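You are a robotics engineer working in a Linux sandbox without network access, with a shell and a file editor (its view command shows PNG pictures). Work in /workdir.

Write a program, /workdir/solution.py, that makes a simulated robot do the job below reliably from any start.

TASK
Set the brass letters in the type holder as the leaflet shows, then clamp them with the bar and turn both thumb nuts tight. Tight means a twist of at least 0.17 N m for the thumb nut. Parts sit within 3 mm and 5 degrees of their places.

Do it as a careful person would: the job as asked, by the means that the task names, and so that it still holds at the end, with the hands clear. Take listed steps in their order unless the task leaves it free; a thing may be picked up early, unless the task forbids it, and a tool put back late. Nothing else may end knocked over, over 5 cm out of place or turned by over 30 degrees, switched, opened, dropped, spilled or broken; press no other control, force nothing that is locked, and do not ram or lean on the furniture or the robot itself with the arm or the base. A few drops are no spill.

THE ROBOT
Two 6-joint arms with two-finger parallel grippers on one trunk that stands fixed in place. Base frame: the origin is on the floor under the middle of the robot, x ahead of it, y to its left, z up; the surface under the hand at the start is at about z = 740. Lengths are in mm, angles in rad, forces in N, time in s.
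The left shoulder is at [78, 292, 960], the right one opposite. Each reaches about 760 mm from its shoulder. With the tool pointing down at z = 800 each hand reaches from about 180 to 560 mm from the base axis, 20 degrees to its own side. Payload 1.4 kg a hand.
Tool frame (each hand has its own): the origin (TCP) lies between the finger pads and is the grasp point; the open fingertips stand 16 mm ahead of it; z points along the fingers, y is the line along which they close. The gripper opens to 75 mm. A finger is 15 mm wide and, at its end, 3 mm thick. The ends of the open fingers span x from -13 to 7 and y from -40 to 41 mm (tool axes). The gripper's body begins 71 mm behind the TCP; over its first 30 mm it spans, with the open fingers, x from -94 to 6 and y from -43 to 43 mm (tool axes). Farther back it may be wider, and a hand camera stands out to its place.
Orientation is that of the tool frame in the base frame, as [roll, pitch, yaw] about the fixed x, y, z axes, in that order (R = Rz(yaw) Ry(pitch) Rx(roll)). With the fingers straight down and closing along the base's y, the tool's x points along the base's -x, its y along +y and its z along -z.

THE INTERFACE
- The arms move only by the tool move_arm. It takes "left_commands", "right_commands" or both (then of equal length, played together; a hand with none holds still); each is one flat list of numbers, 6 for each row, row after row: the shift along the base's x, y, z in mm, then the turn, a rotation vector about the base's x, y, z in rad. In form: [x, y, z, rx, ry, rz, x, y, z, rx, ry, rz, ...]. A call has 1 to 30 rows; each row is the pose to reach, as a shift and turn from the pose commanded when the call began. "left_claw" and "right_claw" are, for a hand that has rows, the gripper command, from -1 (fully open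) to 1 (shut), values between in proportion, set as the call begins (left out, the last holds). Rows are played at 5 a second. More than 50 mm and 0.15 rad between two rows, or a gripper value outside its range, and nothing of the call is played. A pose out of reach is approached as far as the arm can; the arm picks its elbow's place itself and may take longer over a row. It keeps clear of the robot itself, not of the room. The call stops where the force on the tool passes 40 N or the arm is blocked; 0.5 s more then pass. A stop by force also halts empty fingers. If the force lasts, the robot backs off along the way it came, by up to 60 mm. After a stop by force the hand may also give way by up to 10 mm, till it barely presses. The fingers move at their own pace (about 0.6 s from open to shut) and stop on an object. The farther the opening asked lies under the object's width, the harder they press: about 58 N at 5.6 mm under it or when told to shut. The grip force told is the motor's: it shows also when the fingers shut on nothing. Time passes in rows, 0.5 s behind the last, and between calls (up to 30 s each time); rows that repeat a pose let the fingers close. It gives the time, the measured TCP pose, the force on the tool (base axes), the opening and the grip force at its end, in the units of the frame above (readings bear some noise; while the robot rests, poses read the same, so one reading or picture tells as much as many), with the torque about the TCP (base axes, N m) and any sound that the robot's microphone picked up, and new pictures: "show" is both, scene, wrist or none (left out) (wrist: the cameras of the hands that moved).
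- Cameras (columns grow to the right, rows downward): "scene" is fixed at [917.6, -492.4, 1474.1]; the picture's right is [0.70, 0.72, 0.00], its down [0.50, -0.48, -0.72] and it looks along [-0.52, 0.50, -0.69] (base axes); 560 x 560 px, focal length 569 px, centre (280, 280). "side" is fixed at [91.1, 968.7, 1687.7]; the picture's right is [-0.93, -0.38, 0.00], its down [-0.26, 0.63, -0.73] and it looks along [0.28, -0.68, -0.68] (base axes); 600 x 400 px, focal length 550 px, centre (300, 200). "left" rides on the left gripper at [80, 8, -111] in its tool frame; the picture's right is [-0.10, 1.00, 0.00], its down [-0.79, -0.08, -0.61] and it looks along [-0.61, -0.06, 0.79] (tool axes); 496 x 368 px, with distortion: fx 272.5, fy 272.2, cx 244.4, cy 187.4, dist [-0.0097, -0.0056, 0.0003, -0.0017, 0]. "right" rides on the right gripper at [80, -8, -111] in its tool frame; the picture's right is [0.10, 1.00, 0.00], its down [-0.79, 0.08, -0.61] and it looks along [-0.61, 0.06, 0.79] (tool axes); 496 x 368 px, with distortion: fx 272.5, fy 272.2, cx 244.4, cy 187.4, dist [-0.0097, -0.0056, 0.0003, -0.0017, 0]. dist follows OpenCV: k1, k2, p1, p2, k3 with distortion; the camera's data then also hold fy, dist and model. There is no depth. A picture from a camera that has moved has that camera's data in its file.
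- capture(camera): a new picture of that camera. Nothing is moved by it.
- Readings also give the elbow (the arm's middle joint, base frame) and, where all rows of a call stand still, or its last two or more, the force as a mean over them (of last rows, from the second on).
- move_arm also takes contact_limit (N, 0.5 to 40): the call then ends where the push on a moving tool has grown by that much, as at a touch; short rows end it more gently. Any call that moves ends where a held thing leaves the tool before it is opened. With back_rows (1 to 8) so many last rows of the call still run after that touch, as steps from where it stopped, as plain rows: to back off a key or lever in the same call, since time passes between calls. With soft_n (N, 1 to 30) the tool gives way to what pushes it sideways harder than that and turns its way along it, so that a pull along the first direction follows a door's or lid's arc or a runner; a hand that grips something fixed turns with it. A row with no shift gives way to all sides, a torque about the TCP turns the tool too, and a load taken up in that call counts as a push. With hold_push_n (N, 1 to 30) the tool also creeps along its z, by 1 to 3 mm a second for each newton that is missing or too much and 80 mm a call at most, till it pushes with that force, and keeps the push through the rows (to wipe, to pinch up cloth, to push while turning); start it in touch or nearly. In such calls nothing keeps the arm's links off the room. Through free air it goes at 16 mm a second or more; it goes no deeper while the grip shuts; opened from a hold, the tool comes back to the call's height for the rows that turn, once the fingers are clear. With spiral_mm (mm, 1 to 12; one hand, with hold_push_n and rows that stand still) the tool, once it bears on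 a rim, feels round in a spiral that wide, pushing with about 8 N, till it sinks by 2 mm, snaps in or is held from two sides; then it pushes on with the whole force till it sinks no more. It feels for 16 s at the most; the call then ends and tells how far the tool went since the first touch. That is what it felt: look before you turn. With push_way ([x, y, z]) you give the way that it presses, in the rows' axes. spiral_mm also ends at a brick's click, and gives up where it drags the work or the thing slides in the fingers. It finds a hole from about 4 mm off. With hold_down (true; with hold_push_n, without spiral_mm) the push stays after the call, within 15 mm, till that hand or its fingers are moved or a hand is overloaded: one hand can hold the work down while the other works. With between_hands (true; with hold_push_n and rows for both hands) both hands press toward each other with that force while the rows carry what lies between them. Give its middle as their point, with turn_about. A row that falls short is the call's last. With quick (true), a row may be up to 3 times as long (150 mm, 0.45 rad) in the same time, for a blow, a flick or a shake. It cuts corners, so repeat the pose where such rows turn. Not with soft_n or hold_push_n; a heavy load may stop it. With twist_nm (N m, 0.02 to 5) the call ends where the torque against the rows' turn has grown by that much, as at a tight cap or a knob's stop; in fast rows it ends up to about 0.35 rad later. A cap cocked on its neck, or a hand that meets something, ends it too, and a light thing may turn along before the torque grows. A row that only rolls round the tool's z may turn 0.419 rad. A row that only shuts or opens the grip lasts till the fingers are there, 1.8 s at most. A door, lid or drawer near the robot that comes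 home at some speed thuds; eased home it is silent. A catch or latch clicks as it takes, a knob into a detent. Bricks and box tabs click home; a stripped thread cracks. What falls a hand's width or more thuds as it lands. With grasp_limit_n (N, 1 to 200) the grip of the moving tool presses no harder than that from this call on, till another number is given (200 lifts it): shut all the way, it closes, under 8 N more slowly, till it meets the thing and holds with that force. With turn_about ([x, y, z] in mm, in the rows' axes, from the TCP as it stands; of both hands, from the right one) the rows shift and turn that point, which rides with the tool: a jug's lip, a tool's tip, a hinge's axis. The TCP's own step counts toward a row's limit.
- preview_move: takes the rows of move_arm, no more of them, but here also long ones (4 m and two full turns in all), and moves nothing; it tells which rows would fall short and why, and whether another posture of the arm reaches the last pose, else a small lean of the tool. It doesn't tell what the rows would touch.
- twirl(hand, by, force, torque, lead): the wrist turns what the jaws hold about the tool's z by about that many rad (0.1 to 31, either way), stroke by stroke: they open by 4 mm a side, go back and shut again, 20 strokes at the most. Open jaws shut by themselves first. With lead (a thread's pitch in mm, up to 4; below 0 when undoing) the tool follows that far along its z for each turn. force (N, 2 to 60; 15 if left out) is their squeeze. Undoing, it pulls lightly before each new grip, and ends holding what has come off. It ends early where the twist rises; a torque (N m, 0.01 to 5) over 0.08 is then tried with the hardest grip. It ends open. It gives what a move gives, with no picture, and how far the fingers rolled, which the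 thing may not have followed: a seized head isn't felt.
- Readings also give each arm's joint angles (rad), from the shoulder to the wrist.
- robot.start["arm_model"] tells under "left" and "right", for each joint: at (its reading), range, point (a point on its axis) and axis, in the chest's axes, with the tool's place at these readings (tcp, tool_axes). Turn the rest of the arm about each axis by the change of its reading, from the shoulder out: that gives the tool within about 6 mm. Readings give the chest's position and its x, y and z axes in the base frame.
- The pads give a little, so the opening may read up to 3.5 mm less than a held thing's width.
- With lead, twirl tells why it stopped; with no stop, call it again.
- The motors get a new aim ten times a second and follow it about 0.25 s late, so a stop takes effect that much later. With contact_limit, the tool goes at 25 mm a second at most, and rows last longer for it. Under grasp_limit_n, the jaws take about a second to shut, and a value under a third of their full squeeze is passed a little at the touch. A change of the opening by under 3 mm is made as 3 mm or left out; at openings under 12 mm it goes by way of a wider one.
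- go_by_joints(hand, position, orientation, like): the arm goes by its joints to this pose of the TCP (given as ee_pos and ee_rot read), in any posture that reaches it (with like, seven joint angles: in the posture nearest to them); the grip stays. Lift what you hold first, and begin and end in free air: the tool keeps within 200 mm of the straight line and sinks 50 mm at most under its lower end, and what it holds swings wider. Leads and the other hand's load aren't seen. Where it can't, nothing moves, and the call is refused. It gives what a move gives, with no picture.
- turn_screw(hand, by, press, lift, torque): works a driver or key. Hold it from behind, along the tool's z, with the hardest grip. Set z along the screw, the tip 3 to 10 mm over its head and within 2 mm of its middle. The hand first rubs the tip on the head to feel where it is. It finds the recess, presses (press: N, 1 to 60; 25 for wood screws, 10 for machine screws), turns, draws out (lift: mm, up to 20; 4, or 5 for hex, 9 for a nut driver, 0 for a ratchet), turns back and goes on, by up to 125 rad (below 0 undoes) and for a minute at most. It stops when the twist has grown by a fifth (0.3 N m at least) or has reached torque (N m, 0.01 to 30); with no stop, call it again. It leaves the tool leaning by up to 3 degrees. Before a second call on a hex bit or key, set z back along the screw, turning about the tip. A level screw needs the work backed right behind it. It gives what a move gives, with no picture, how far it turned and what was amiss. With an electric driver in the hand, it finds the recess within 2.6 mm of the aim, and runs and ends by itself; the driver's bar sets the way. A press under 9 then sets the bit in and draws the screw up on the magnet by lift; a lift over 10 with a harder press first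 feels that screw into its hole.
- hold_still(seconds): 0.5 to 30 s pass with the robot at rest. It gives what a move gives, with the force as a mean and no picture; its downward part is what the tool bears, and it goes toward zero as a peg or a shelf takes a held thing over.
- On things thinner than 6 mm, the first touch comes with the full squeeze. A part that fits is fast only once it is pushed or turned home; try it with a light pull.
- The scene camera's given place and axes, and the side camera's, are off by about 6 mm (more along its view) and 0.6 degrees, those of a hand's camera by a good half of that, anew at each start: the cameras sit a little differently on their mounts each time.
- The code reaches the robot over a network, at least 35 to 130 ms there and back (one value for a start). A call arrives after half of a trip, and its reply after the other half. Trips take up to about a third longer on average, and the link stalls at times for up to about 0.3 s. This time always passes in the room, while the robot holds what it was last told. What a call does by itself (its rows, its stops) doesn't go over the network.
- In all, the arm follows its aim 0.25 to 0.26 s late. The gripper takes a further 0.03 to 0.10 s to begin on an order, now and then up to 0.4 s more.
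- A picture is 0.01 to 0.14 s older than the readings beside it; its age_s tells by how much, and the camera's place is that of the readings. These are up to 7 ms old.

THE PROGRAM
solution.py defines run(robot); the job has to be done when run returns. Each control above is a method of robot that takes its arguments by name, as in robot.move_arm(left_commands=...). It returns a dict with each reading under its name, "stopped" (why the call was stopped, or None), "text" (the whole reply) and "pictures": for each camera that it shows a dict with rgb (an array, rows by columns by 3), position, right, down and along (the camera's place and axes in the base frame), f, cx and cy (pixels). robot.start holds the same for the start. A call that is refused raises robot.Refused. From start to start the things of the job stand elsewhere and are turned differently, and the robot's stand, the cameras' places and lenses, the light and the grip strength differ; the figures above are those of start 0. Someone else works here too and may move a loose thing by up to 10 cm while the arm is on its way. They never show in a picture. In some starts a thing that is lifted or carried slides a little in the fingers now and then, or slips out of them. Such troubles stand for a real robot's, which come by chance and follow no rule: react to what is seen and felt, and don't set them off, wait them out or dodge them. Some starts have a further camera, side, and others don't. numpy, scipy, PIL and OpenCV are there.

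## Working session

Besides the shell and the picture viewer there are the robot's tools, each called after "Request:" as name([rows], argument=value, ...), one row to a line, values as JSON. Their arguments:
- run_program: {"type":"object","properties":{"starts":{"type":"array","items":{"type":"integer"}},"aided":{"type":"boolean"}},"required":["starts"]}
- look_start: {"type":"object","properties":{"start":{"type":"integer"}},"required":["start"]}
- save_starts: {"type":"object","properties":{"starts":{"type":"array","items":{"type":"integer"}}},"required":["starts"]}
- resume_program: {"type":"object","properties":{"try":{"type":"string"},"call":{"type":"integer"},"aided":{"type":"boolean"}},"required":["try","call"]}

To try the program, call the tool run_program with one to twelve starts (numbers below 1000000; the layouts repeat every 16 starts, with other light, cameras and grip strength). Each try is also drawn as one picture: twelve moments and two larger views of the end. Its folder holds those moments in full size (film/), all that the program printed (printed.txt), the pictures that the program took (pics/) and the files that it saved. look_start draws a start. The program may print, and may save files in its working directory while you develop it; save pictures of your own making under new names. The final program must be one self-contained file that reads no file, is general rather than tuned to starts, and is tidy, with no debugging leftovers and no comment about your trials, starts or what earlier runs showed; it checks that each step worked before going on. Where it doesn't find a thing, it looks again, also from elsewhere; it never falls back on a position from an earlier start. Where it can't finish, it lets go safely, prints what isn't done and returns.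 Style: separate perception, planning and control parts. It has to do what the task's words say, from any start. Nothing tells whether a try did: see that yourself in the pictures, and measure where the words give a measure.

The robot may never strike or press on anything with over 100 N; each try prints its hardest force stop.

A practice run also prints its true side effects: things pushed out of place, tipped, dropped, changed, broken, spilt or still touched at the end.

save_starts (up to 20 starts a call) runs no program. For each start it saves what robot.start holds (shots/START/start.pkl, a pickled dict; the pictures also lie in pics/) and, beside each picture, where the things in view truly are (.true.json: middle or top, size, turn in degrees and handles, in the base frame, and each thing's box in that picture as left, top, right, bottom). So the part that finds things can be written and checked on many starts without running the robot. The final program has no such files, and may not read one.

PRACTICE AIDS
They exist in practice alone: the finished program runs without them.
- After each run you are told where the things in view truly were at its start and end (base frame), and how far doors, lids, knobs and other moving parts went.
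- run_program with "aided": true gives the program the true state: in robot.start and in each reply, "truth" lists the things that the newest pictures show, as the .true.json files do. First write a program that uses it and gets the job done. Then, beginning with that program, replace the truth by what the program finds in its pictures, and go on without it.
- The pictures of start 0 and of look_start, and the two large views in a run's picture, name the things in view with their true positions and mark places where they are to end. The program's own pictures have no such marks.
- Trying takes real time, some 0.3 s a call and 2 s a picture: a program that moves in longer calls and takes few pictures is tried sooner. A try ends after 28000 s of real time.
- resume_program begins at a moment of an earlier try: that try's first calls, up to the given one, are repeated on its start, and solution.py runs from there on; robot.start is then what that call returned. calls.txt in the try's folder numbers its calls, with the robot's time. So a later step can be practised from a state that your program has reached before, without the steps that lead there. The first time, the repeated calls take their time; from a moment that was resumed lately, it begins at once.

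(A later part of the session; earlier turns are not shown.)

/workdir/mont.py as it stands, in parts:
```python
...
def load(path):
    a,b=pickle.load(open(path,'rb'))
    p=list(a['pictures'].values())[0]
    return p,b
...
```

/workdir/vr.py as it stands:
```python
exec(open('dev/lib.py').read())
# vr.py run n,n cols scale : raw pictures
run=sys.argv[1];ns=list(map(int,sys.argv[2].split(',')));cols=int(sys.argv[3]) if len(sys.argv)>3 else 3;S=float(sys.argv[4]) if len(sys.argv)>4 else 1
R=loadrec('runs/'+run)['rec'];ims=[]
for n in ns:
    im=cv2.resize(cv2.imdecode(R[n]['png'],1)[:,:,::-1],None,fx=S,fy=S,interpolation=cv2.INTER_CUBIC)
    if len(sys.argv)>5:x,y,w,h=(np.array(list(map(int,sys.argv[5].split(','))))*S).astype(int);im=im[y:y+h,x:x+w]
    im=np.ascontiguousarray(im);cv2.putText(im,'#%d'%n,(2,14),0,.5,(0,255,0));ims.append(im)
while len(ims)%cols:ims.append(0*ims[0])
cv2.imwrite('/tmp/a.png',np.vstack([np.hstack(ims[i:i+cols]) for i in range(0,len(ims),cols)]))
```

```bash
cd /workdir && cat dev/rec.py && cat lg.sh && cat src/20_kit.py src/25_shape.py
```

```text
# ---- dev only
import pickle,time,traceback
np.set_printoptions(precision=1,suppress=True,linewidth=190)
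REC=[];TAG=[''];W=[];STATES={};VERBOSE=[False]
class Proxy:
    def __init__(s,robot,n=0):s.r=robot;s.start=robot.start;s.Refused=robot.Refused;s.n=n;s.clock=robot.start.get('clock',0)
    def __getattr__(s,name):
        def call(**k):
            s.n+=1
            try:r=getattr(s.r,name)(**k)
            except s.Refused as e:print('     REFUSED',name,e);raise
            s.clock=r.get('clock',s.clock)
            if name=='preview_move' and 'every row is in reach' not in r['text']:print('     preview:',r['text'][:60],'...',r['text'][r['text'].find('('):][:90])
            if r.get('stopped'):print('     STOPPED',r['stopped'])
            return r
        return call
_pic=Hand.picture
def _picture(self):
    p=_pic(self);REC.append(dict(side=self.side,pic={k:v for k,v in p.items() if k!='rgb'},png=cv2.imencode('.png',p['rgb'])[1],q=self.q.copy(),lash=self.lash.copy(),opening=self.opening,tag=TAG[0],t=self.reply['clock'],
      held=self.held and (self.held.kind,self.hold.copy()),things=[(t.kind,t.pose.copy(),t.read,t.done,t.grain) for t in W[0].world.things] if W else []));return p
Hand.picture=_picture
_loc=Calibration.locate
def _locate(self,view,*a,**k):
    n=_loc(self,view,*a,**k);REC[-1].update(camera=view.camera,tool=view.tool,n=n,x=self.x.copy());return n
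Calibration.locate=_locate
_init=Scout.__init__
def _i(self,robot):
    _init(self,robot);W[:]=[self]
Scout.__init__=_i
def clock():return W[0].robot.clock
GOAL=[None]
def where(hand):
    A=W[0].world.holder[:3,:3];g=gap(hand.tool@hand.hold,GOAL[0]);return '%s %s F%s'%(g[:3]@A,g[3:]@A/DEG,np.array(hand.reply[hand.side+'_force']))
def _trace(cls,name):
    f=getattr(cls,name)
    def g(self,*a,**k):
        r=f(self,*a,**k)
        if GOAL[0] is not None and self.held:print('       %-7s'%name,where(self))
        return r
    setattr(cls,name,g)
_trace(Hand,'go');_trace(Hand,'press')
_look=Scout.look
def _l(self,hand,*a,**k):
    h0=hand.hold;t0=hand.tool;v=_look(self,hand,*a,**k)
    if VERBOSE[0]:
        s='     look #%d %s t%.0f n%d jump %s'%(len(REC)-1,hand.side[0],clock(),v.support,gap(hand.tool,t0)[:3])
        if hand.held:s+=' held '+('%s f%.2f o%.2f'%(gap(hand.hold,h0)*[1,1,1,57,57,57],v.held.face,v.held.outline) if v.held else 'UNSEEN')
        print(s)
    return v
Scout.look=_l
def name(t):return '%s%s(%d,%d,%d%s)'%(t.kind,'!' if t.sure else '' if t.read else '?',*t.middle.round(),'' if t.upright else ' t%.0f'%(np.arccos(np.clip(t.pose[2,2],-1,1))/DEG))
def things():return ' '.join(name(t) for t in W[0].world.things if not t.done)
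def _log(cls,fn,text,goal=None):
    f=getattr(cls,fn)
    def g(self,*a,**k):
        print('  %s %s  [t%.0f c%d]'%(fn.replace('take_hold','pick'),text(self,*a,**k),clock(),self.robot.n))
        if goal:GOAL[0]=goal(self,*a,**k)
        try:return f(self,*a,**k)
        finally:
            if goal:GOAL[0]=None
    setattr(cls,fn,g)
_log(Worker,'take_hold',lambda s,m,*a:'%s %s w%.0f cost %.1f %s'%(name(m.thing),m.side,m.width,m.cost,'last' if m.last else ''))
_log(Worker,'put',lambda s,h,t:'%s tilt %.0f'%(t[:3,3],np.arccos(np.clip(t[2,2],-1,1))/DEG))
_log(Worker,'seat',lambda s,h,g,l:h.held.kind,lambda s,h,g,l:g)
_log(Scout,'inspect',lambda s,t:name(t))
for fn in ('recover','proofread','search'):_log(Job,fn,lambda s:things() if fn=='search' else '')
_log(Job,'make_room',lambda s,t:name(t))
_st=World.stands
def _stands(self,view,kind,place):
    r=_st(self,view,kind,place);_,l,f=read_face(view,place,6,(kind,),[0],view.hidden)[0];fit=fit_part(view,kind,f,LEVEL,(view.hidden,1+view.hidden),(2,2,2))
    g=gap(fit.pose,place);print('     stands',kind,r,'%.2f'%fit.face,(g[:3]@self.holder[:3,:3])[:2],'%.1f'%(g[5]/DEG));return r
World.stands=_stands
def pack(w):
    T=list(w.world.things);tp=lambda t:{k:v for k,v in t.__dict__.items() if k!='views'}
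    return pickle.dumps(dict(cal={k:v for k,v in w.calibration.__dict__.items() if k!='chains'},things=[tp(t) for t in T],
      job={k:v for k,v in w.__dict__.items() if k not in('robot','world','calibration','hands','rows','nuts')},nuts=[T.index(n) if n in T else None for n in w.nuts],rows=[[T.index(b) for b in r if b in T] for r in w.rows],
      hands={s:{k:v for k,v in h.__dict__.items() if k not in('robot','chain','calibration','reply','held')} for s,h in w.hands.items()}))
def restore(robot,path,call):
    D=pickle.load(open('/workdir/runs/'+path+'/rec.pkl','rb'));S=pickle.loads(D['states'][call])
    p=Proxy(robot,call);p.start=D['start'];w=Job(p);w.calibration.__dict__.update(S['cal'])
    w.world.things=[Thing(**t) for t in S['things']];w.__dict__.update({k:v for k,v in S['job'].items() if k!='places'});w.rows=[[w.world.things[i] for i in r] for r in S['rows']]
    w.nuts=[None if i is None else w.world.things[i] for i in S.get('nuts',[None,None])]
    for s,h in w.hands.items():h.__dict__.update(S['hands'][s])
    return w
_adv=Job.advance
def _advance(self):
    STATES[self.robot.n]=pack(self);TAG[0]='work';VERBOSE[0]=True
    if len(STATES)==1:print('survey done t%.0f'%clock(),self.calibration.x[60:]);print(things())
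    return _adv(self)
Job.advance=_advance
def dump(w):
    cal={k:v for k,v in w.calibration.__dict__.items() if k!='chains'};STATES[w.robot.n]=pack(w)
    pickle.dump(dict(start=dict(w.robot.start),rec=REC,cal=cal,states=STATES),open('rec.pkl','wb'))
    print('END t%.0f call %d mishaps %d rows'%(clock(),w.robot.n,w.mishaps),[''.join(b.kind for b in r) for r in w.rows],things())
def state(hand,ref=None,tag=''):
    H=W[0].world.holder;r=hand.reply;s=hand.side;p=inv(H)@hand.tool@(hand.hold if hand.held else np.eye(4))
    lag=gap(hand.aim,hand.chain.tool(hand.q+hand.SAG))
    print('    %-8s t%.0f p%s yaw %.1f F%s M%s lag%s %s op%.1f g%.0f %s'%(tag,clock(),p[:3,3],heading(p[:3,0])/DEG,np.array(r[s+'_force']),r[s+'_ft_torque'],lag[:3],lag[3:]/DEG,hand.opening,r[s+'_grip_force'],r.get('sound') or ''))

_log(Worker,'lay_bar',lambda s,h,g:'',lambda s,h,g:g)
_log(Worker,'lower_bar_end',lambda s,m,e:e,lambda s,m,e:m.target)
_log(Worker,'start_nut',lambda s,h,k,g:'%s %.0f'%(k.side,k.angle/DEG),lambda s,h,k,g:k.tool(THREAD_TOP)@inv(g))
_log(Job,'seek_bar',lambda s:'')
_w=where
def where(hand):
    if hand.held.kind!='bar':return _w(hand)
    h=W[0].world.holes(Thing('bar',hand.tool@hand.hold))-STUDS;return '%s %s F%s'%(h[0],h[1],np.array(hand.reply[hand.side+'_force']))
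def _after(cls,fn,text):
    f=getattr(cls,fn)
    def g(self,*a,**k):
        r=f(self,*a,**k);print('     %s %s'%(fn,text(self,r,*a)));return r
    setattr(cls,fn,g)
_after(World,'fit_laid_bar',lambda s,r,v,b:'%s %s'%(r,(s.holes(b)-STUDS).ravel()))
_after(World,'nut_height',lambda s,r,*a:r and '%.1f'%r)
_after(Worker,'turn',lambda s,r,h,k,z:'  h%.1f M%.2f lag %.1f F%s g%.0f %s t%.0f'%(z,r,gap(h.aim,h.chain.tool(h.q))[5]/DEG,np.array(h.reply[h.side+'_force']),h.reply[h.side+'_grip_force'],'SOUND '+h.reply['text'][:300] if 'sound' in h.reply['text'] or 'hear' in h.reply['text'] else '',clock()))
LIMIT=[3500]
_adv2=Job.advance
def _advance2(self):
    if clock()>LIMIT[0] or self.mishaps>14:raise SystemError('dev limit')
    return _adv2(self)
Job.advance=_advance2
#!/bin/bash
# compact log: lg.sh run_dir
grep -v "^       " runs/$1/printed.txt | awk '!/look #/' | sed -E 's/^  (recover|search) .*\[/  \1 [/; s/ cost [0-9.]+//; s/  \[t([0-9]+) c([0-9]+)\]/ @\1/; s/^ +//' | cut -c1-110 | awk '/^stands/&&/True/{next}{printf "%s%s", $0, (/^pick/||/^Trying/||/^recover/||/^inspect/)?"; ":"\n"}'
# ======================================================================================
# What is known of the hand, the kit and the leaflet
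# ======================================================================================

SIDES = ("left", "right")
OPEN = 75.0
TIP = 16.0  # the fingertips stand this far ahead of the TCP
FLARE = ((-62, -50, -36, -22, -10, 0, 8, 16), (-92, -68, -50, -36, -25, -16, -10, -6.5))  # far edge: z, x
TABLE, FELT = 740.0, 748.0

# The holder's frame lies under its middle; x points from the red stripe to the far slot.
HOLDER_HALF = (43.0, 135.0)
FLOOR, RAIL, SPINE, STUD_TOP = 8.0, 16.0, 17.0, 37.0
SLOT_INNER, SLOT_OUTER = 8.5, 32.3
STRIPE = (-40.7, -34.5, 125.5)
STUD_Y = 112.5
STUDS = np.array([[0, -STUD_Y, 0], [0, STUD_Y, 0]])
PITCH, THREAD_TOP = 1.0, 33.0  # a nut slips on a stud till its underside is at THREAD_TOP
FELT_HALF, TRAY_HALF = (139.0, 104.0), (145.0, 110.0)

# The leaflet: each word runs from -y to +y in its slot, glyph tops toward +x.
ROWS = (("ORRAVEL", 1, 70.2), ("ATELIER", -1, 63.8))  # word, side of the spine, half length
SPARES = "FP"

# Kinds of edges: the change of colour on going outward across them.
DARK, LIGHT, BLUE, RED, BRASS, STEEL = range(6)
EDGE_COLOURS = np.array([[1 / 3, 1 / 3, 1 / 3], [-1 / 3, -1 / 3, -1 / 3], [0.5, 0, -0.5], [-0.5, 0.5, 0]], np.float32)


@dataclass
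class Outline:
    """Points on the edges of a body, each with the edge's direction, outward side and kind."""

    points: np.ndarray
    along: np.ndarray
    outward: np.ndarray
    kind: np.ndarray

    @staticmethod
    def of(edges, spacing):
        rows = []
        for a, b, outward, kind in edges:
            a, b = np.array(a, float), np.array(b, float)
            count = max(1, int(norm(b - a) / spacing))
            for t in (np.arange(count) + 0.75) / (count + 0.5):
                rows.append([*(a + t * (b - a)), *unit(b - a), *outward, kind])
        rows = np.array(rows).reshape(-1, 10)
        return Outline(rows[:, :3], rows[:, 3:6], rows[:, 6:9], rows[:, 9].astype(int))

    def at(self, place):
        turn = place[:3, :3].T
        return Outline(carry(place, self.points), self.along @ turn, self.outward @ turn, self.kind)

    def __getitem__(self, keep):
        return Outline(self.points[keep], self.along[keep], self.outward[keep], self.kind[keep])


def rectangle(x0, x1, half_y, z, kind):
    return [((x0, -half_y, z), (x0, half_y, z), -X, kind), ((x1, -half_y, z), (x1, half_y, z), X, kind),
            ((x0, -half_y, z), (x1, -half_y, z), -Y, kind), ((x0, half_y, z), (x1, half_y, z), Y, kind)]


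def holder_outline():
    edges = rectangle(*STRIPE, RAIL, RED)
    x, y = HOLDER_HALF
    for _, s, half in ROWS:
        inner, outer = s * SLOT_INNER, s * SLOT_OUTER
        edges.append(((s * x, -y, RAIL), (s * x, y, RAIL), s * X, DARK))
        edges.append(((outer, -half, RAIL), (outer, half, RAIL), -s * X, LIGHT))
        edges.append(((inner, -half, SPINE), (inner, half, SPINE), s * X, LIGHT))
        for end in (1, -1):
            edges.append(((inner, end * y, RAIL), (s * x, end * y, RAIL), end * Y, DARK))
            edges.append(((inner, end * half, RAIL), (outer, end * half, RAIL), -end * Y, LIGHT))
    return Outline.of(edges, 4.0)


TRAY_OUTLINE = Outline.of(rectangle(-FELT_HALF[0], *FELT_HALF, FELT - TABLE, BLUE), 6.0)
FIXTURE_OUTLINES = (holder_outline(), TRAY_OUTLINE, TRAY_OUTLINE)  # holder, left tray, right tray


def finger_outline(opening):
    """The edges of both fingertips that the hand's own camera sees against the background."""
    edges, y = [], opening / 2
    for s in (1, -1):
        edges += [((7, s * (y + 2.55), 14.5), (7, s * (y + 5.17), 0), s * Y, DARK),
                  ((5, s * (y + 0.23), 15.5), (-7, s * (y + 0.4), 15.5), -s * Y, DARK),
                  ((5.8, s * (y + 0.5), TIP), (5.8, s * (y + 1.3), TIP), X, DARK),
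                  ((5.8, s * (y + 0.9), TIP), (5.8, s * (y + 1.7), TIP), X, DARK)]
    return Outline.of(edges, 1.0)


def hand_solids(opening):
    """Convex pieces that cover what the hand hides from its camera (tool frame)."""
    solids = [grid([-96, 8], [-45, 45], [-69, -101])]
    for s in (1, -1):
        y = opening / 2
        for levels in (((16, -7, 3), (-6, -22, 8)), ((-6, -22, 8), (-45, -58, 20)), ((-45, -58, 20), (-76, -96, 32))):
            solids.append(np.vstack([grid([7, x], [s * y, s * (y + thick)], [z]) for z, x, thick in levels]))
    return solids


# A block's frame lies under the middle of its foot; x points to the glyph's top, z to its face.
WIDTHS = dict(A=21.0, E=18.0, F=17.0, I=13.0, L=17.0, O=21.0, P=19.0, R=20.0, T=19.0, V=22.0)
FOOT_DEPTH, FOOT_HEIGHT, BODY_DEPTH, BODY_HEIGHT, TYPE_HEIGHT = 22.0, 9.0, 18.0, 29.5, 31.0
NUT_RADIUS, NUT_HEIGHT, NUT_BORE = 12.0, 10.0, 3.1
WEIGHTS = dict(nut=0.4, bar=3.3)
BAR_HALF, BAR_HEIGHT, BAR_BORE = (10.5, 130.0), 8.0, 3.8

# The glyphs as they stand on the blocks, mirrored: strokes (left, right, bottom, top, slant) ...
STROKES = dict(
    A=[(-7.8, -3.7, -7, 7, 6), (6.1, 7.7, -7, 7, -6), (-8.5, -1.5, -7, -5.8, 0), (3.6, 8.4, -7, -5.8, 0),
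       (-2.5, 4.5, -2.4, -1.1, 0)],
    E=[(1.5, 5.4, -7, 7, 0), (-5.8, 7.1, 5.6, 7, 0), (-6.5, 7.1, -7, -5.6, 0), (-3, 1.6, -0.6, 0.8, 0),
       (-3.8, -2.5, -2.1, 2.2, 0), (-5.9, -4.5, 3.3, 7, 0), (-6.6, -4.8, -7, -3, -0.7)],
    F=[(0.7, 4.5, -7, 7, 0), (-6.2, 6.2, 5.6, 7, 0), (-1.6, 6.2, -7, -5.7, 0), (-3.2, 1.4, -1.1, 0.3, 0),
       (-4.3, -2.8, -2.7, 1.9, 0), (-6.2, -4.7, 3.3, 7, 0)],
    I=[(-2.3, 2.3, -7, 7, 0), (-4.7, 4.7, 5.8, 7, 0), (-4.7, 4.7, -7, -5.8, 0)],
    L=[(1.4, 5, -7, 7, 0), (-0.6, 6.6, 5.8, 7, 0), (-6, 6.6, -7, -5.6, 0), (-5.7, -4.1, -7, -2.9, -0.9)],
    O=[],
    P=[(1.3, 5.6, -7, 7, 0), (-0.6, 7.4, 5.7, 7, 0), (-1.3, 7.4, -7, -5.7, 0), (-0.6, 2.9, -1.4, 0, 0)],
    R=[(2.6, 6.4, -7, 7, 0), (0, 8, 5.6, 7, 0), (0.9, 8, -7, -5.8, 0), (-7.3, -3.2, -7, -0.7, 4.7),
       (-8, -4, -7, -5.8, 0), (0, 3, -1.2, 0.2, 0)],
    T=[(-2, 2, -7, 7, 0), (-7.8, 7.8, 5.6, 7, 0), (-4.4, 4.4, -7, -5.8, 0), (-7.8, -6.2, 3, 7, 0), (6.2, 7.8, 3, 7, 0)],
    V=[(-0.9, 1.1, -7, 7, -7), (-1.5, 2.9, -3.8, 7, 5.4), (-0.9, 1.3, -7, -3.8, 1.6), (-8.9, -3.9, 5.8, 7, 0),
       (1.9, 8.9, 5.8, 7, 0)])
# ... and bowls (middle, outer radii, inner radii, right end).
BOWLS = dict(O=((0, 0), (8.9, 7), (4.6, 5.8), 9), P=((-0.6, 2.8), (6.9, 4.2), (2.3, 2.9), 0),
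             R=((0.3, 2.8), (5.9, 4.2), (2, 2.7), 0.6))


GRAIN, SHEET = 0.25, 56  # faces are drawn with cells this size, this many to each side
CELL = 3 * GRAIN  # and are compared with pictures on a grid this fine


@lru_cache(maxsize=None)
def ink(kind):
    """The bright parts of a face, drawn over its x and y."""
    fine = (np.arange(5 * (2 * SHEET + 1)) - 5 * SHEET - 2) * GRAIN / 5
    v, u = np.meshgrid(fine, -fine, indexing="ij")
    bright = np.hypot(u, v) > NUT_BORE if kind == "nut" else np.zeros(u.shape, bool)
    for left, right, bottom, top, slant in STROKES.get(kind, ()):
        across = u - slant * (v - bottom) / (top - bottom)
        bright |= (across > left) & (across < right) & (v > bottom) & (v < top)
    if kind in BOWLS:
        middle, outer, inner, end = BOWLS[kind]
        offset = np.dstack([u, v]) - middle
        bright |= (norm(offset / outer) < 1) & (norm(offset / inner) > 1) & (u < end)
    return cv2.resize(bright.astype(np.float32), (2 * SHEET + 1,) * 2, interpolation=cv2.INTER_AREA)


class Shape:
    """A prism: a counter-clockwise profile in a frame's x-y plane, drawn out along its z."""

    def __init__(self, profile, frame, low, high, boxes, convex=False):
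        self.boxes = [(np.array(a, float), np.array(b, float)) for a, b in boxes]
        ring = np.c_[profile, np.zeros(len(profile))]
        ahead, before = np.roll(ring, -1, 0), np.roll(ring, 1, 0)
        rows = []
        for point, following, previous in zip(ring, ahead, before):
            normal, last = np.cross(unit(following - point), Z), np.cross(unit(point - previous), Z)
            edges = [(point + z * Z, following + z * Z, normal, s * Z) for z, s in ((low, -1), (high, 1))]
            if np.cross(last, normal)[2] > 0:
                edges.append((point + low * Z, point + high * Z, last, normal))
            for a, b, first, second in edges:
                count = max(1, int(norm(b - a) / 2))
                rows += [[a + t * (b - a), unit(b - a), first, second] for t in (np.arange(count) + 0.7) / (count + 0.4)]
        self.points, self.along, self.first, self.second = np.moveaxis(np.array(rows) @ frame[:3, :3].T, 1, 0)
        self.corners = carry(frame, np.vstack([ring + low * Z, ring + high * Z]))
        self.pieces = [self.corners] if convex else [grid(*zip(a, b)) for a, b in self.boxes]
        self.middle = (self.corners.min(0) + self.corners.max(0)) / 2


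def block_shape(width):
    foot, body, y = FOOT_DEPTH / 2, BODY_DEPTH / 2, width / 2
    half = [(foot, 0), (foot, FOOT_HEIGHT), (body, FOOT_HEIGHT), (body, BODY_HEIGHT)]
    boxes = [((-foot, -y, 0), (foot, y, FOOT_HEIGHT)), ((-body, -y, 0), (body, y, BODY_HEIGHT))]
    return Shape(half + [(-x, z) for x, z in half[::-1]], spin(X, np.pi / 2), -y, y, boxes)


def round_shape(radius, height):
    angles = np.arange(20) * np.pi / 10
    spans = [(radius * np.cos(a), radius * np.sin(a)) for a in np.array([22, 45, 68]) * DEG]
    boxes = [((-x, -y, 0), (x, y, height)) for x, y in np.multiply(spans, 1.07)]
    return Shape(radius * np.c_[np.cos(angles), np.sin(angles)], np.eye(4), 0, height, boxes, convex=True)


SHAPES = {letter: block_shape(width) for letter, width in WIDTHS.items()}
SHAPES["nut"] = round_shape(NUT_RADIUS, NUT_HEIGHT)
SHAPES["lump"] = round_shape(19.0, 26.0)  # brass that is not yet known for what it is
SHAPES["bar"] = Shape(np.multiply([(1, -1), (1, 1), (-1, 1), (-1, -1)], BAR_HALF), np.eye(4), 0, BAR_HEIGHT,
                      [((-BAR_HALF[0], -BAR_HALF[1], 0), (*BAR_HALF, BAR_HEIGHT))])


def bar_outline():
    """The edges of the bar's top and of its holes."""
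    edges = rectangle(-BAR_HALF[0], *BAR_HALF, BAR_HEIGHT, STEEL)
    ring = carry(spin(Z, np.arange(11) * np.pi / 5), BAR_BORE * X)
    for centre in ((0, -STUD_Y, BAR_HEIGHT), (0, STUD_Y, BAR_HEIGHT)):
        edges += [(a + centre, b + centre, -unit(a + b), LIGHT) for a, b in zip(ring, ring[1:])]
    return Outline.of(edges, 3.0)


def bar_between(near, far):
    """The bar's pose in the holder with one hole at a point and the other toward a second."""
    along = unit(far - near) * np.sign(far[1] - near[1])
    across = unit(np.cross(along, Z))
    place = pose(near + STUD_Y * unit(far - near))
    place[:3, :3] = np.c_[across, along, np.cross(across, along)]
    return place


BAR_OUTLINE = bar_outline()
BAR_ENDS = BAR_OUTLINE[abs(BAR_OUTLINE.points[:, 1]) > ROWS[0][2] + 5]  # what the rows cannot hide
CLAMPED = SPINE + BAR_HEIGHT  # the height of a nut that is home
LEAN = np.pi / 2 + np.arctan((FOOT_DEPTH - BODY_DEPTH) / 2 / (BODY_HEIGHT - FOOT_HEIGHT))
RESTS = pose(turn=[0 * X, np.pi / 2 * X, -np.pi / 2 * X, LEAN * Y, -LEAN * Y, np.pi * X])  # upright, lying, on its face


def resting(kind, turn, at, ground):
    """The pose of a part that is turned like this, has its middle over a point and touches the ground."""
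    low = carry(turn, SHAPES[kind].corners)[..., 2].min(-1)
    shift = np.asarray(at, float) * (1, 1, 0) - carry(turn, SHAPES[kind].middle) * (1, 1, 0)
    return shifted(turn, shift + np.multiply.outer(ground - low, Z))
```

```bash
cd /workdir && head -c 14000 runs/022_start7/printed.txt
```

```text
survey done t249 [ 439.4   -8.5    0.   407.9  281.4    0.   409.6 -298.9    0. ]
L!(397,244,763) F(441,216,763) E(431,283,763) L!(471,284,763) I!(399,375,763) E!(539,221,763) O!(511,322,763) E!(462,381,763) V?(580,306,751 t90) P!(310,281,763) V?(222,368,750 t96) R!(267,221,763) T!(377,-224,763) R(442,-224,763) R!(507,-224,763) nut(447,-260,753) nut(537,-282,753) V!(312,-224,763) bar(439,-9,783)
survey done t249 [ 439.4   -8.5    0.   407.9  281.4    0.   409.6 -298.9    0. ]
L!(397,244,763) F(441,216,763) E(431,283,763) L!(471,284,763) I!(399,375,763) E!(539,221,763) O!(511,322,763) E!(462,381,763) V?(580,306,751 t90) P!(310,281,763) V?(222,368,750 t96) R!(267,221,763) T!(377,-224,763) R(442,-224,763) R!(507,-224,763) nut(447,-260,753) nut(537,-282,753) V!(312,-224,763) bar(439,-9,783)
     look #0 l t254 n91 jump [0.4 0.7 0.8]
     look #1 r t265 n93 jump [-0.3  0.7 -1. ]
     fit_laid_bar True [-0.9  2.3 37.  -1.6  2.3 37. ]
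  lower_bar_end 0  [t265 c155]
  pick bar(438,-6,781) right w21 cost 0.4 last  [t265 c155]
     look #2 r t272 n108 jump [ 0.   0.2 -1. ]
       go      [-0.5  1.9 38.9] [-0.6  1.9 38.4] F[-1.1 -1.1 -0.7]
       press   [-0.2  1.7 36.8] [ 0.2  1.6 40.8] F[0.3 1.  2.5]
       go      [ 2.1  2.7 39. ] [-0.4  2.7 40.6] F[-0.5  0.7  0.3]
       press   [ 2.1  2.  36.9] [ 0.7  2.  41.1] F[-0.4  1.   1.8]
       go      [-1.8  1.8 37.5] [-0.3  1.8 38.6] F[ 0.   0.2 -2.5]
       press   [-0.7  1.2 36.6] [ 1.5  1.2 40.6] F[-0.9 -0.4  0.8]
       go      [ 0.8  2.  39.4] [ 0.8  2.  38.6] F[ 0.   0.5 -1.3]
       press   [ 0.7  1.6 36.6] [ 1.4  1.6 39.8] F[-0.2 -0.4  0.9]
       go      [ 0.5 -0.9 38.4] [ 0.9 -0.9 38.1] F[-0.5 -1.1 -2.4]
       press   [ 0.  -1.8 28.7] [ 0.9 -1.8 32.4] F[ 0.  -1.  -1.8]
       go      [-0.5 -0.8 19.2] [ 0.3 -0.8 19.7] F[-2.1 -0.7  0.8]
       press   [-0.4 -1.1 19. ] [ 0.5 -1.1 18.2] F[0.3 1.1 4. ]
     look #3 r t315 n184 jump [ 0.5  0.9 -0.8]
     look #4 l t326 n111 jump [ 0.2 -0.1 -1.6]
     fit_laid_bar True [-0.5 -0.2 17.  -0.7 -0.2 17. ]
  pick nut(447,-260,753) right w24 cost 1.3 last  [t326 c185]
     look #5 r t337 n71 jump [-0.3  0.8  0.4]
  start_nut right 180  [t345 c195]
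     look #6 r t348 n108 jump [-0.4  0.3  0.9] held [ 1.1 -0.1  0.7  0.1  0.  -0.1] f0.90 o0.58
       go      [-0.8  0.1  8.7] [ 0.1  0.1 -0.1] F[-0.5 -0.7 -1. ]
     look #7 r t356 n101 jump [ 0.3 -0.5  0.1] held [ 0.2 -0.3 -0.2  0.   0.  -0. ] f0.92 o0.72
       go      [-1.6 -1.5  3.2] [-0.1  0.1  0. ] F[-1.8 -2.2  0.8]
       press   [-0.9 -2.2  3.3] [-0.5  0.2 -0. ] F[0.3 0.6 3. ]
       press   [-2.8 -3.7  3.5] [-1.   0.3 -0.3] F[-0.1 -0.4  2.1]
       go      [-1.7 -2.5  9.6] [-0.7 -0.2 -0.3] F[ 0.3 -0.4 -0.1]
       go      [0.8 0.8 8.9] [0.2 0.  0.1] F[-0.4 -0.3 -0.7]
     look #8 r t370 n105 jump [-0.8  0.9  0.1] held [ 0.2 -0.1 -0.4  0.1  0.1 -0.1] f0.96 o0.79
       go      [0.8 0.7 0.6] [-0.1  0.2  0.2] F[-1.  -0.7  1.2]
       press   [ 1.3 -0.4  0.5] [-0.2  0.1  0.2] F[-0.2  0.9  2.3]
       press   [-0.8 -1.3  0.4] [-0.3 -0.   0.3] F[2.1 0.7 0.5]
       press   [0.3 1.  0.3] [-0.  -0.2  0.4] F[-1.2 -1.   0.1]
     turn   h33.0 M0.05 lag -1.0 F[0.  0.1 2.2] g22  t386
     look #9 r t399 n154 jump [-0.2  0.5  0.4]
     nut_height 32.2
     turn   h32.2 M0.03 lag -0.8 F[ 0.9 -0.2  1.6] g19  t413
     turn   h31.7 M0.03 lag -0.7 F[-0.3  1.3  0.4] g19  t429
     turn   h31.2 M0.04 lag -0.7 F[0.6 0.6 1.4] g19  t445
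     turn   h30.7 M0.02 lag -0.8 F[0.4 0.  0.6] g19  t461
     turn   h30.2 M0.05 lag -0.7 F[0.1 0.4 1.4] g19  t477
     turn   h29.7 M0.05 lag -0.7 F[ 1.4 -0.5  1.2] g18  t493
     look #10 r t497 n132 jump [ 0.3 -1.6 -0.5]
     nut_height 28.2
     look #11 r t506 n160 jump [0.3 0.  0.4]
     nut_height 29.0
     turn   h29.0 M0.04 lag -0.8 F[-0.1  0.3  1.1] g19  t518
     turn   h28.5 M0.04 lag -0.9 F[-0.3  0.3  1. ] g18  t534
     turn   h28.0 M0.06 lag -0.9 F[-0.9 -1.2  1.8] g18  t550
     turn   h27.5 M0.02 lag -0.8 F[ 0.2 -0.7  1.9] g18  t566
     turn   h27.0 M0.02 lag -0.9 F[-0.1 -0.8  1.9] g18  t582
     turn   h26.5 M0.09 lag -1.1 F[ 0.1 -0.3  1.7] g19  t598
     look #12 r t602 n132 jump [-0.2 -0.6 -0.7]
     nut_height 26.3
     look #13 r t611 n151 jump [ 0.6 -0.3  0.5]
     nut_height 27.0
     turn   h27.0 M0.08 lag -1.3 F[ 1.8 -0.5  1.5] g18  t625
     turn   h26.5 M0.11 lag -1.3 F[ 0.9 -0.2  0.9] g18  t641
     turn   h26.0 M0.07 lag -1.3 F[2.3 0.6 2.4] g18  t657
     turn   h25.5 M0.09 lag -1.3 F[1.5 0.3 1.3] g18  t673
     turn   h25.0 M0.11 lag -1.3 F[ 0.  -0.1  0.9] g19  t689
     turn   h25.0 M0.07 lag -1.3 F[-0.5  0.1  0.7] g18  t705
     look #14 r t709 n133 jump [-0.4 -0.1 -1. ]
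     nut_height 26.0
     look #15 r t718 n148 jump [ 0.5 -0.4  0.5]
     nut_height 26.3
     turn   h26.3 M0.10 lag -1.2 F[ 0.2 -0.7  0. ] g18  t732
     turn   h25.8 M0.05 lag -1.2 F[ 0.1 -0.4  1.1] g18  t748
     turn   h25.3 M0.14 lag -1.3 F[-2.2 -0.8 -0.4] g19  t764
     turn   h25.0 M0.11 lag -1.1 F[1.4 0.1 1. ] g17  t780
     turn   h25.0 M0.09 lag -1.1 F[ 0.1 -0.1  0.6] g18  t796
     turn   h25.0 M0.07 lag -1.3 F[ 0.5 -1.7 -0.1] g19  t812
     look #16 r t815 n132 jump [-0.2 -0.5 -1.2]
     nut_height 25.8
     look #17 r t824 n156 jump [0.3 0.7 0.1]
     nut_height 26.8
     turn   h26.8 M0.07 lag -1.1 F[ 0.3 -0.1  1.8] g18  t842
     turn   h26.3 M0.09 lag -1.3 F[ 1.1 -0.5  1.6] g18  t858
     turn   h25.8 M0.01 lag -1.1 F[ 0.6 -0.1  1.4] g19  t874
     turn   h25.3 M0.09 lag -1.1 F[ 1.5 -0.5  1.5] g19  t890
     turn   h25.0 M0.10 lag -1.4 F[-0.3 -0.2  1.9] g19  t906
     turn   h25.0 M0.06 lag -1.2 F[ 0.4 -0.4  1. ] g18  t922
     look #18 r t926 n132 jump [ 0.4 -1.6 -0.6]
     nut_height 25.9
     look #19 r t935 n147 jump [ 0.7 -0.4  0.2]
     nut_height 27.5
     turn   h27.5 M0.16 lag -1.4 F[ 1.5 -0.2  1.6] g18  t949
     turn   h27.0 M0.11 lag -1.5 F[0.5 0.  1.2] g18  t965
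     turn   h26.5 M0.10 lag -1.5 F[ 1.2 -0.9  1.2] g18  t981
     turn   h26.0 M0.09 lag -1.3 F[ 1.4 -1.2  2.2] g18  t997
     turn   h25.5 M0.10 lag -1.2 F[0.1 0.2 1.9] g18  t1013
     turn   h25.0 M0.08 lag -1.1 F[0.  0.  1.4] g19  t1029
     look #20 r t1033 n130 jump [-0.3 -0.3 -0.7]
     nut_height 26.7
     look #21 r t1042 n149 jump [0.3 0.2 0.2]
     nut_height 26.3
     turn   h26.3 M0.08 lag -1.1 F[ 0.1 -0.5  1.6] g18  t1060
     turn   h25.8 M0.09 lag -1.3 F[ 0.1 -0.5  1.5] g18  t1076
     turn   h25.3 M0.08 lag -1.3 F[-1.2 -0.5  1.6] g18  t1091
     turn   h25.0 M0.08 lag -1.3 F[ 0.6 -0.1  1.7] g18  t1107
     turn   h25.0 M0.10 lag -1.3 F[ 0.7 -0.9  1.7] g18  t1123
     turn   h25.0 M0.10 lag -1.2 F[ 1.9 -0.7  0.8] g18  t1139
     look #22 r t1143 n129 jump [ 0.  -0.7 -0.9]
     nut_height 25.4
     look #23 r t1152 n148 jump [0.9 0.2 0.2]
     nut_height 27.2
     turn   h27.2 M0.10 lag -1.1 F[-1.7 -0.6 -0.1] g18  t1164
     turn   h26.7 M0.12 lag -1.2 F[-1.2 -0.1  0.5] g18  t1179
     turn   h26.2 M0.11 lag -1.2 F[0.8 0.2 1.5] g19  t1195
     turn   h25.7 M0.07 lag -1.2 F[1.2 0.1 2.3] g18  t1211
     turn   h25.2 M0.14 lag -1.2 F[-0.3 -0.1  1. ] g18  t1227
     turn   h25.0 M0.09 lag -1.1 F[ 0.5 -1.1  1.5] g18  t1243
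     look #24 r t1247 n126 jump [-0.1 -0.7 -0.9]
     nut_height 26.0
Traceback (most recent call last):
  File "solution.py", line 2679, in run
    try:print(w.work())
              ~~~~~~^^
  File "solution.py", line 2546, in work
    if self.advance():
       ~~~~~~~~~~~~^^
  File "solution.py", line 2674, in _advance2
    if clock()>LIMIT[0] or self.mishaps>14:raise SystemError('dev limit')
                                           ^^^^^^^^^^^^^^^^^^^^^^^^^^^^^^
SystemError: dev limit
END t1247 call 523 mishaps 0 rows ['', ''] L!(397,244,763) F(441,216,763) E(431,284,763) L!(471,284,763) I!(399,375,763) E!(539,221,763) O!(511,322,763) E!(462,381,763) V?(580,306,751 t90) P!(310,281,763) V?(222,368,750 t96) R!(267,221,763) T!(378,-223,763) R!(443,-224,763) R!(508,-224,763) nut!(537,-282,753) V!(312,-223,763)
```

View /workdir/runs/022_start7/film.png

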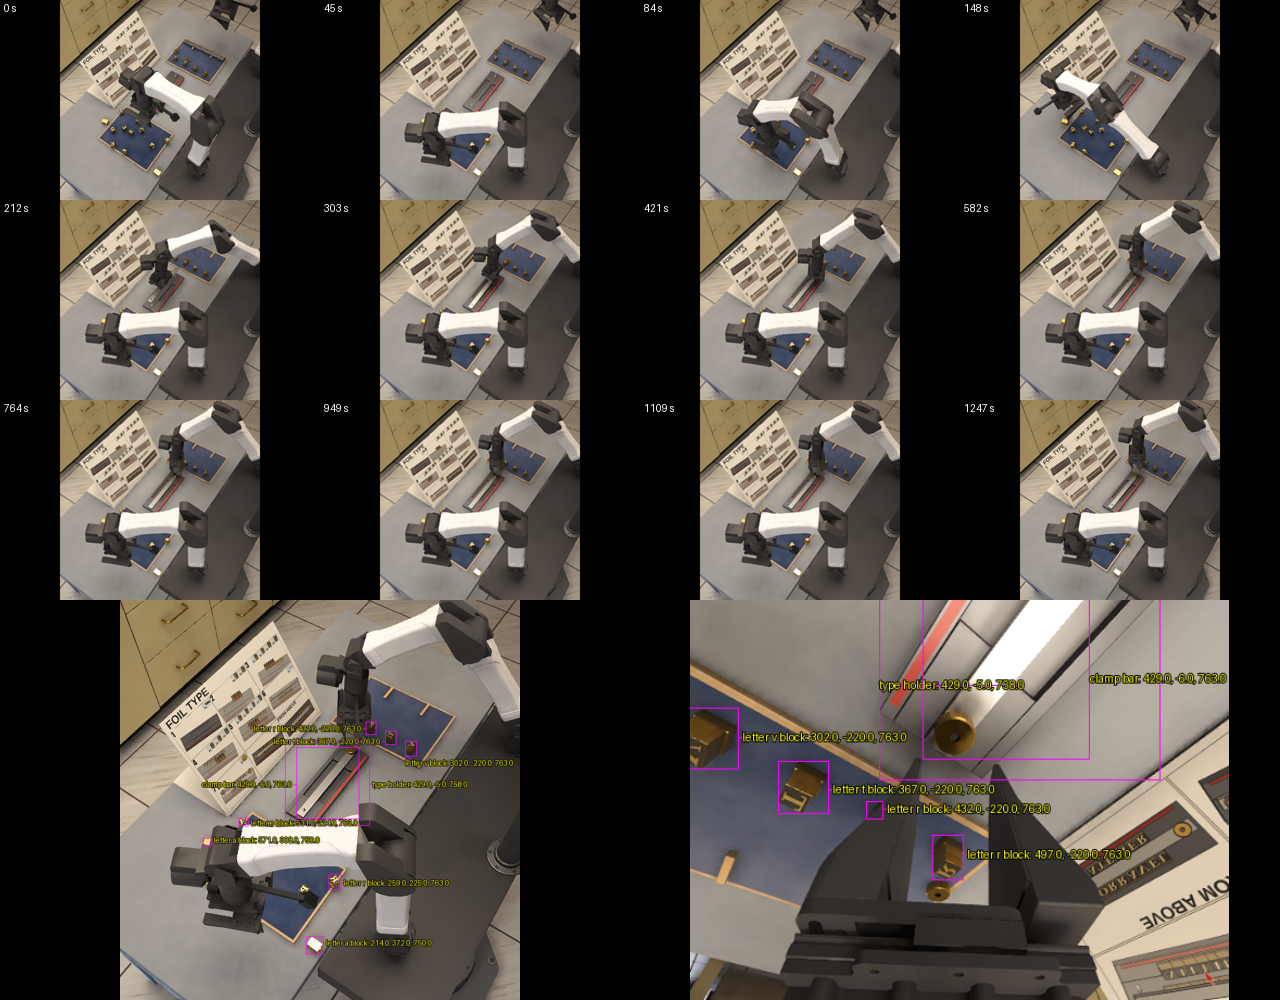

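```bash
cd /workdir; ls shots/7 shots/7/pics; python - <<'P'
import json,glob
for f in glob.glob('shots/7/pics/*scene*.true.json')+glob.glob('shots/7/*scene*.true.json'):
    d=json.load(open(f))
    for t in (d if isinstance(d,list) else d.get('things',d)):
        if 'bar' in str(t) or 'holder' in str(t): print(t)
P
ls runs/022_start7 runs/022_start7/film runs/019_start7; tail -5 runs/022_start7/calls.txt
```

```text
shots/7:
pics
start.pkl

shots/7/pics:
000_left.json
000_left.png
000_left.true.json
000_right.json
000_right.png
000_right.true.json
000_scene.json
000_scene.png
000_scene.true.json
000_side.json
000_side.png
000_side.true.json
{'name': 'type holder', 'centre': [430.0, -5.0, 758.0], 'size': [270.0, 86.0, 37.0], 'yaw': -90.0, 'tilt': 0, 'foot_top_z': [740.0, 777.0], 'box': [267, 198, 349, 321]}
{'name': 'clamp bar', 'centre': [400.0, -370.0, 760.0], 'size': [260.0, 21.0, 8.0], 'yaw': 0.0, 'tilt': 0, 'foot_top_z': [756.0, 764.0], 'box': [345, 110, 460, 171]}
runs/019_start7:
calls.txt
film
film.png
pics
printed.txt
rec.pkl
solution.py

runs/022_start7:
calls.txt
film
film.png
pics
printed.txt
rec.pkl
solution.py

runs/022_start7/film:
00_0s.png
01_45s.png
02_84s.png
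03_148s.png
04_212s.png
05_303s.png
06_421s.png
07_582s.png
08_764s.png
09_949s.png
10_1109s.png
11_1247s.png
519 1242.8 s move_arm
520 1243.8 s move_arm
521 1245.1 s move_arm
522 1247.0 s move_arm
523 1247.1 s capture
```

```bash
cd /workdir && python vr.py 022_start7 3,4,9,24 2 1.3
```

```text
(no output)
```

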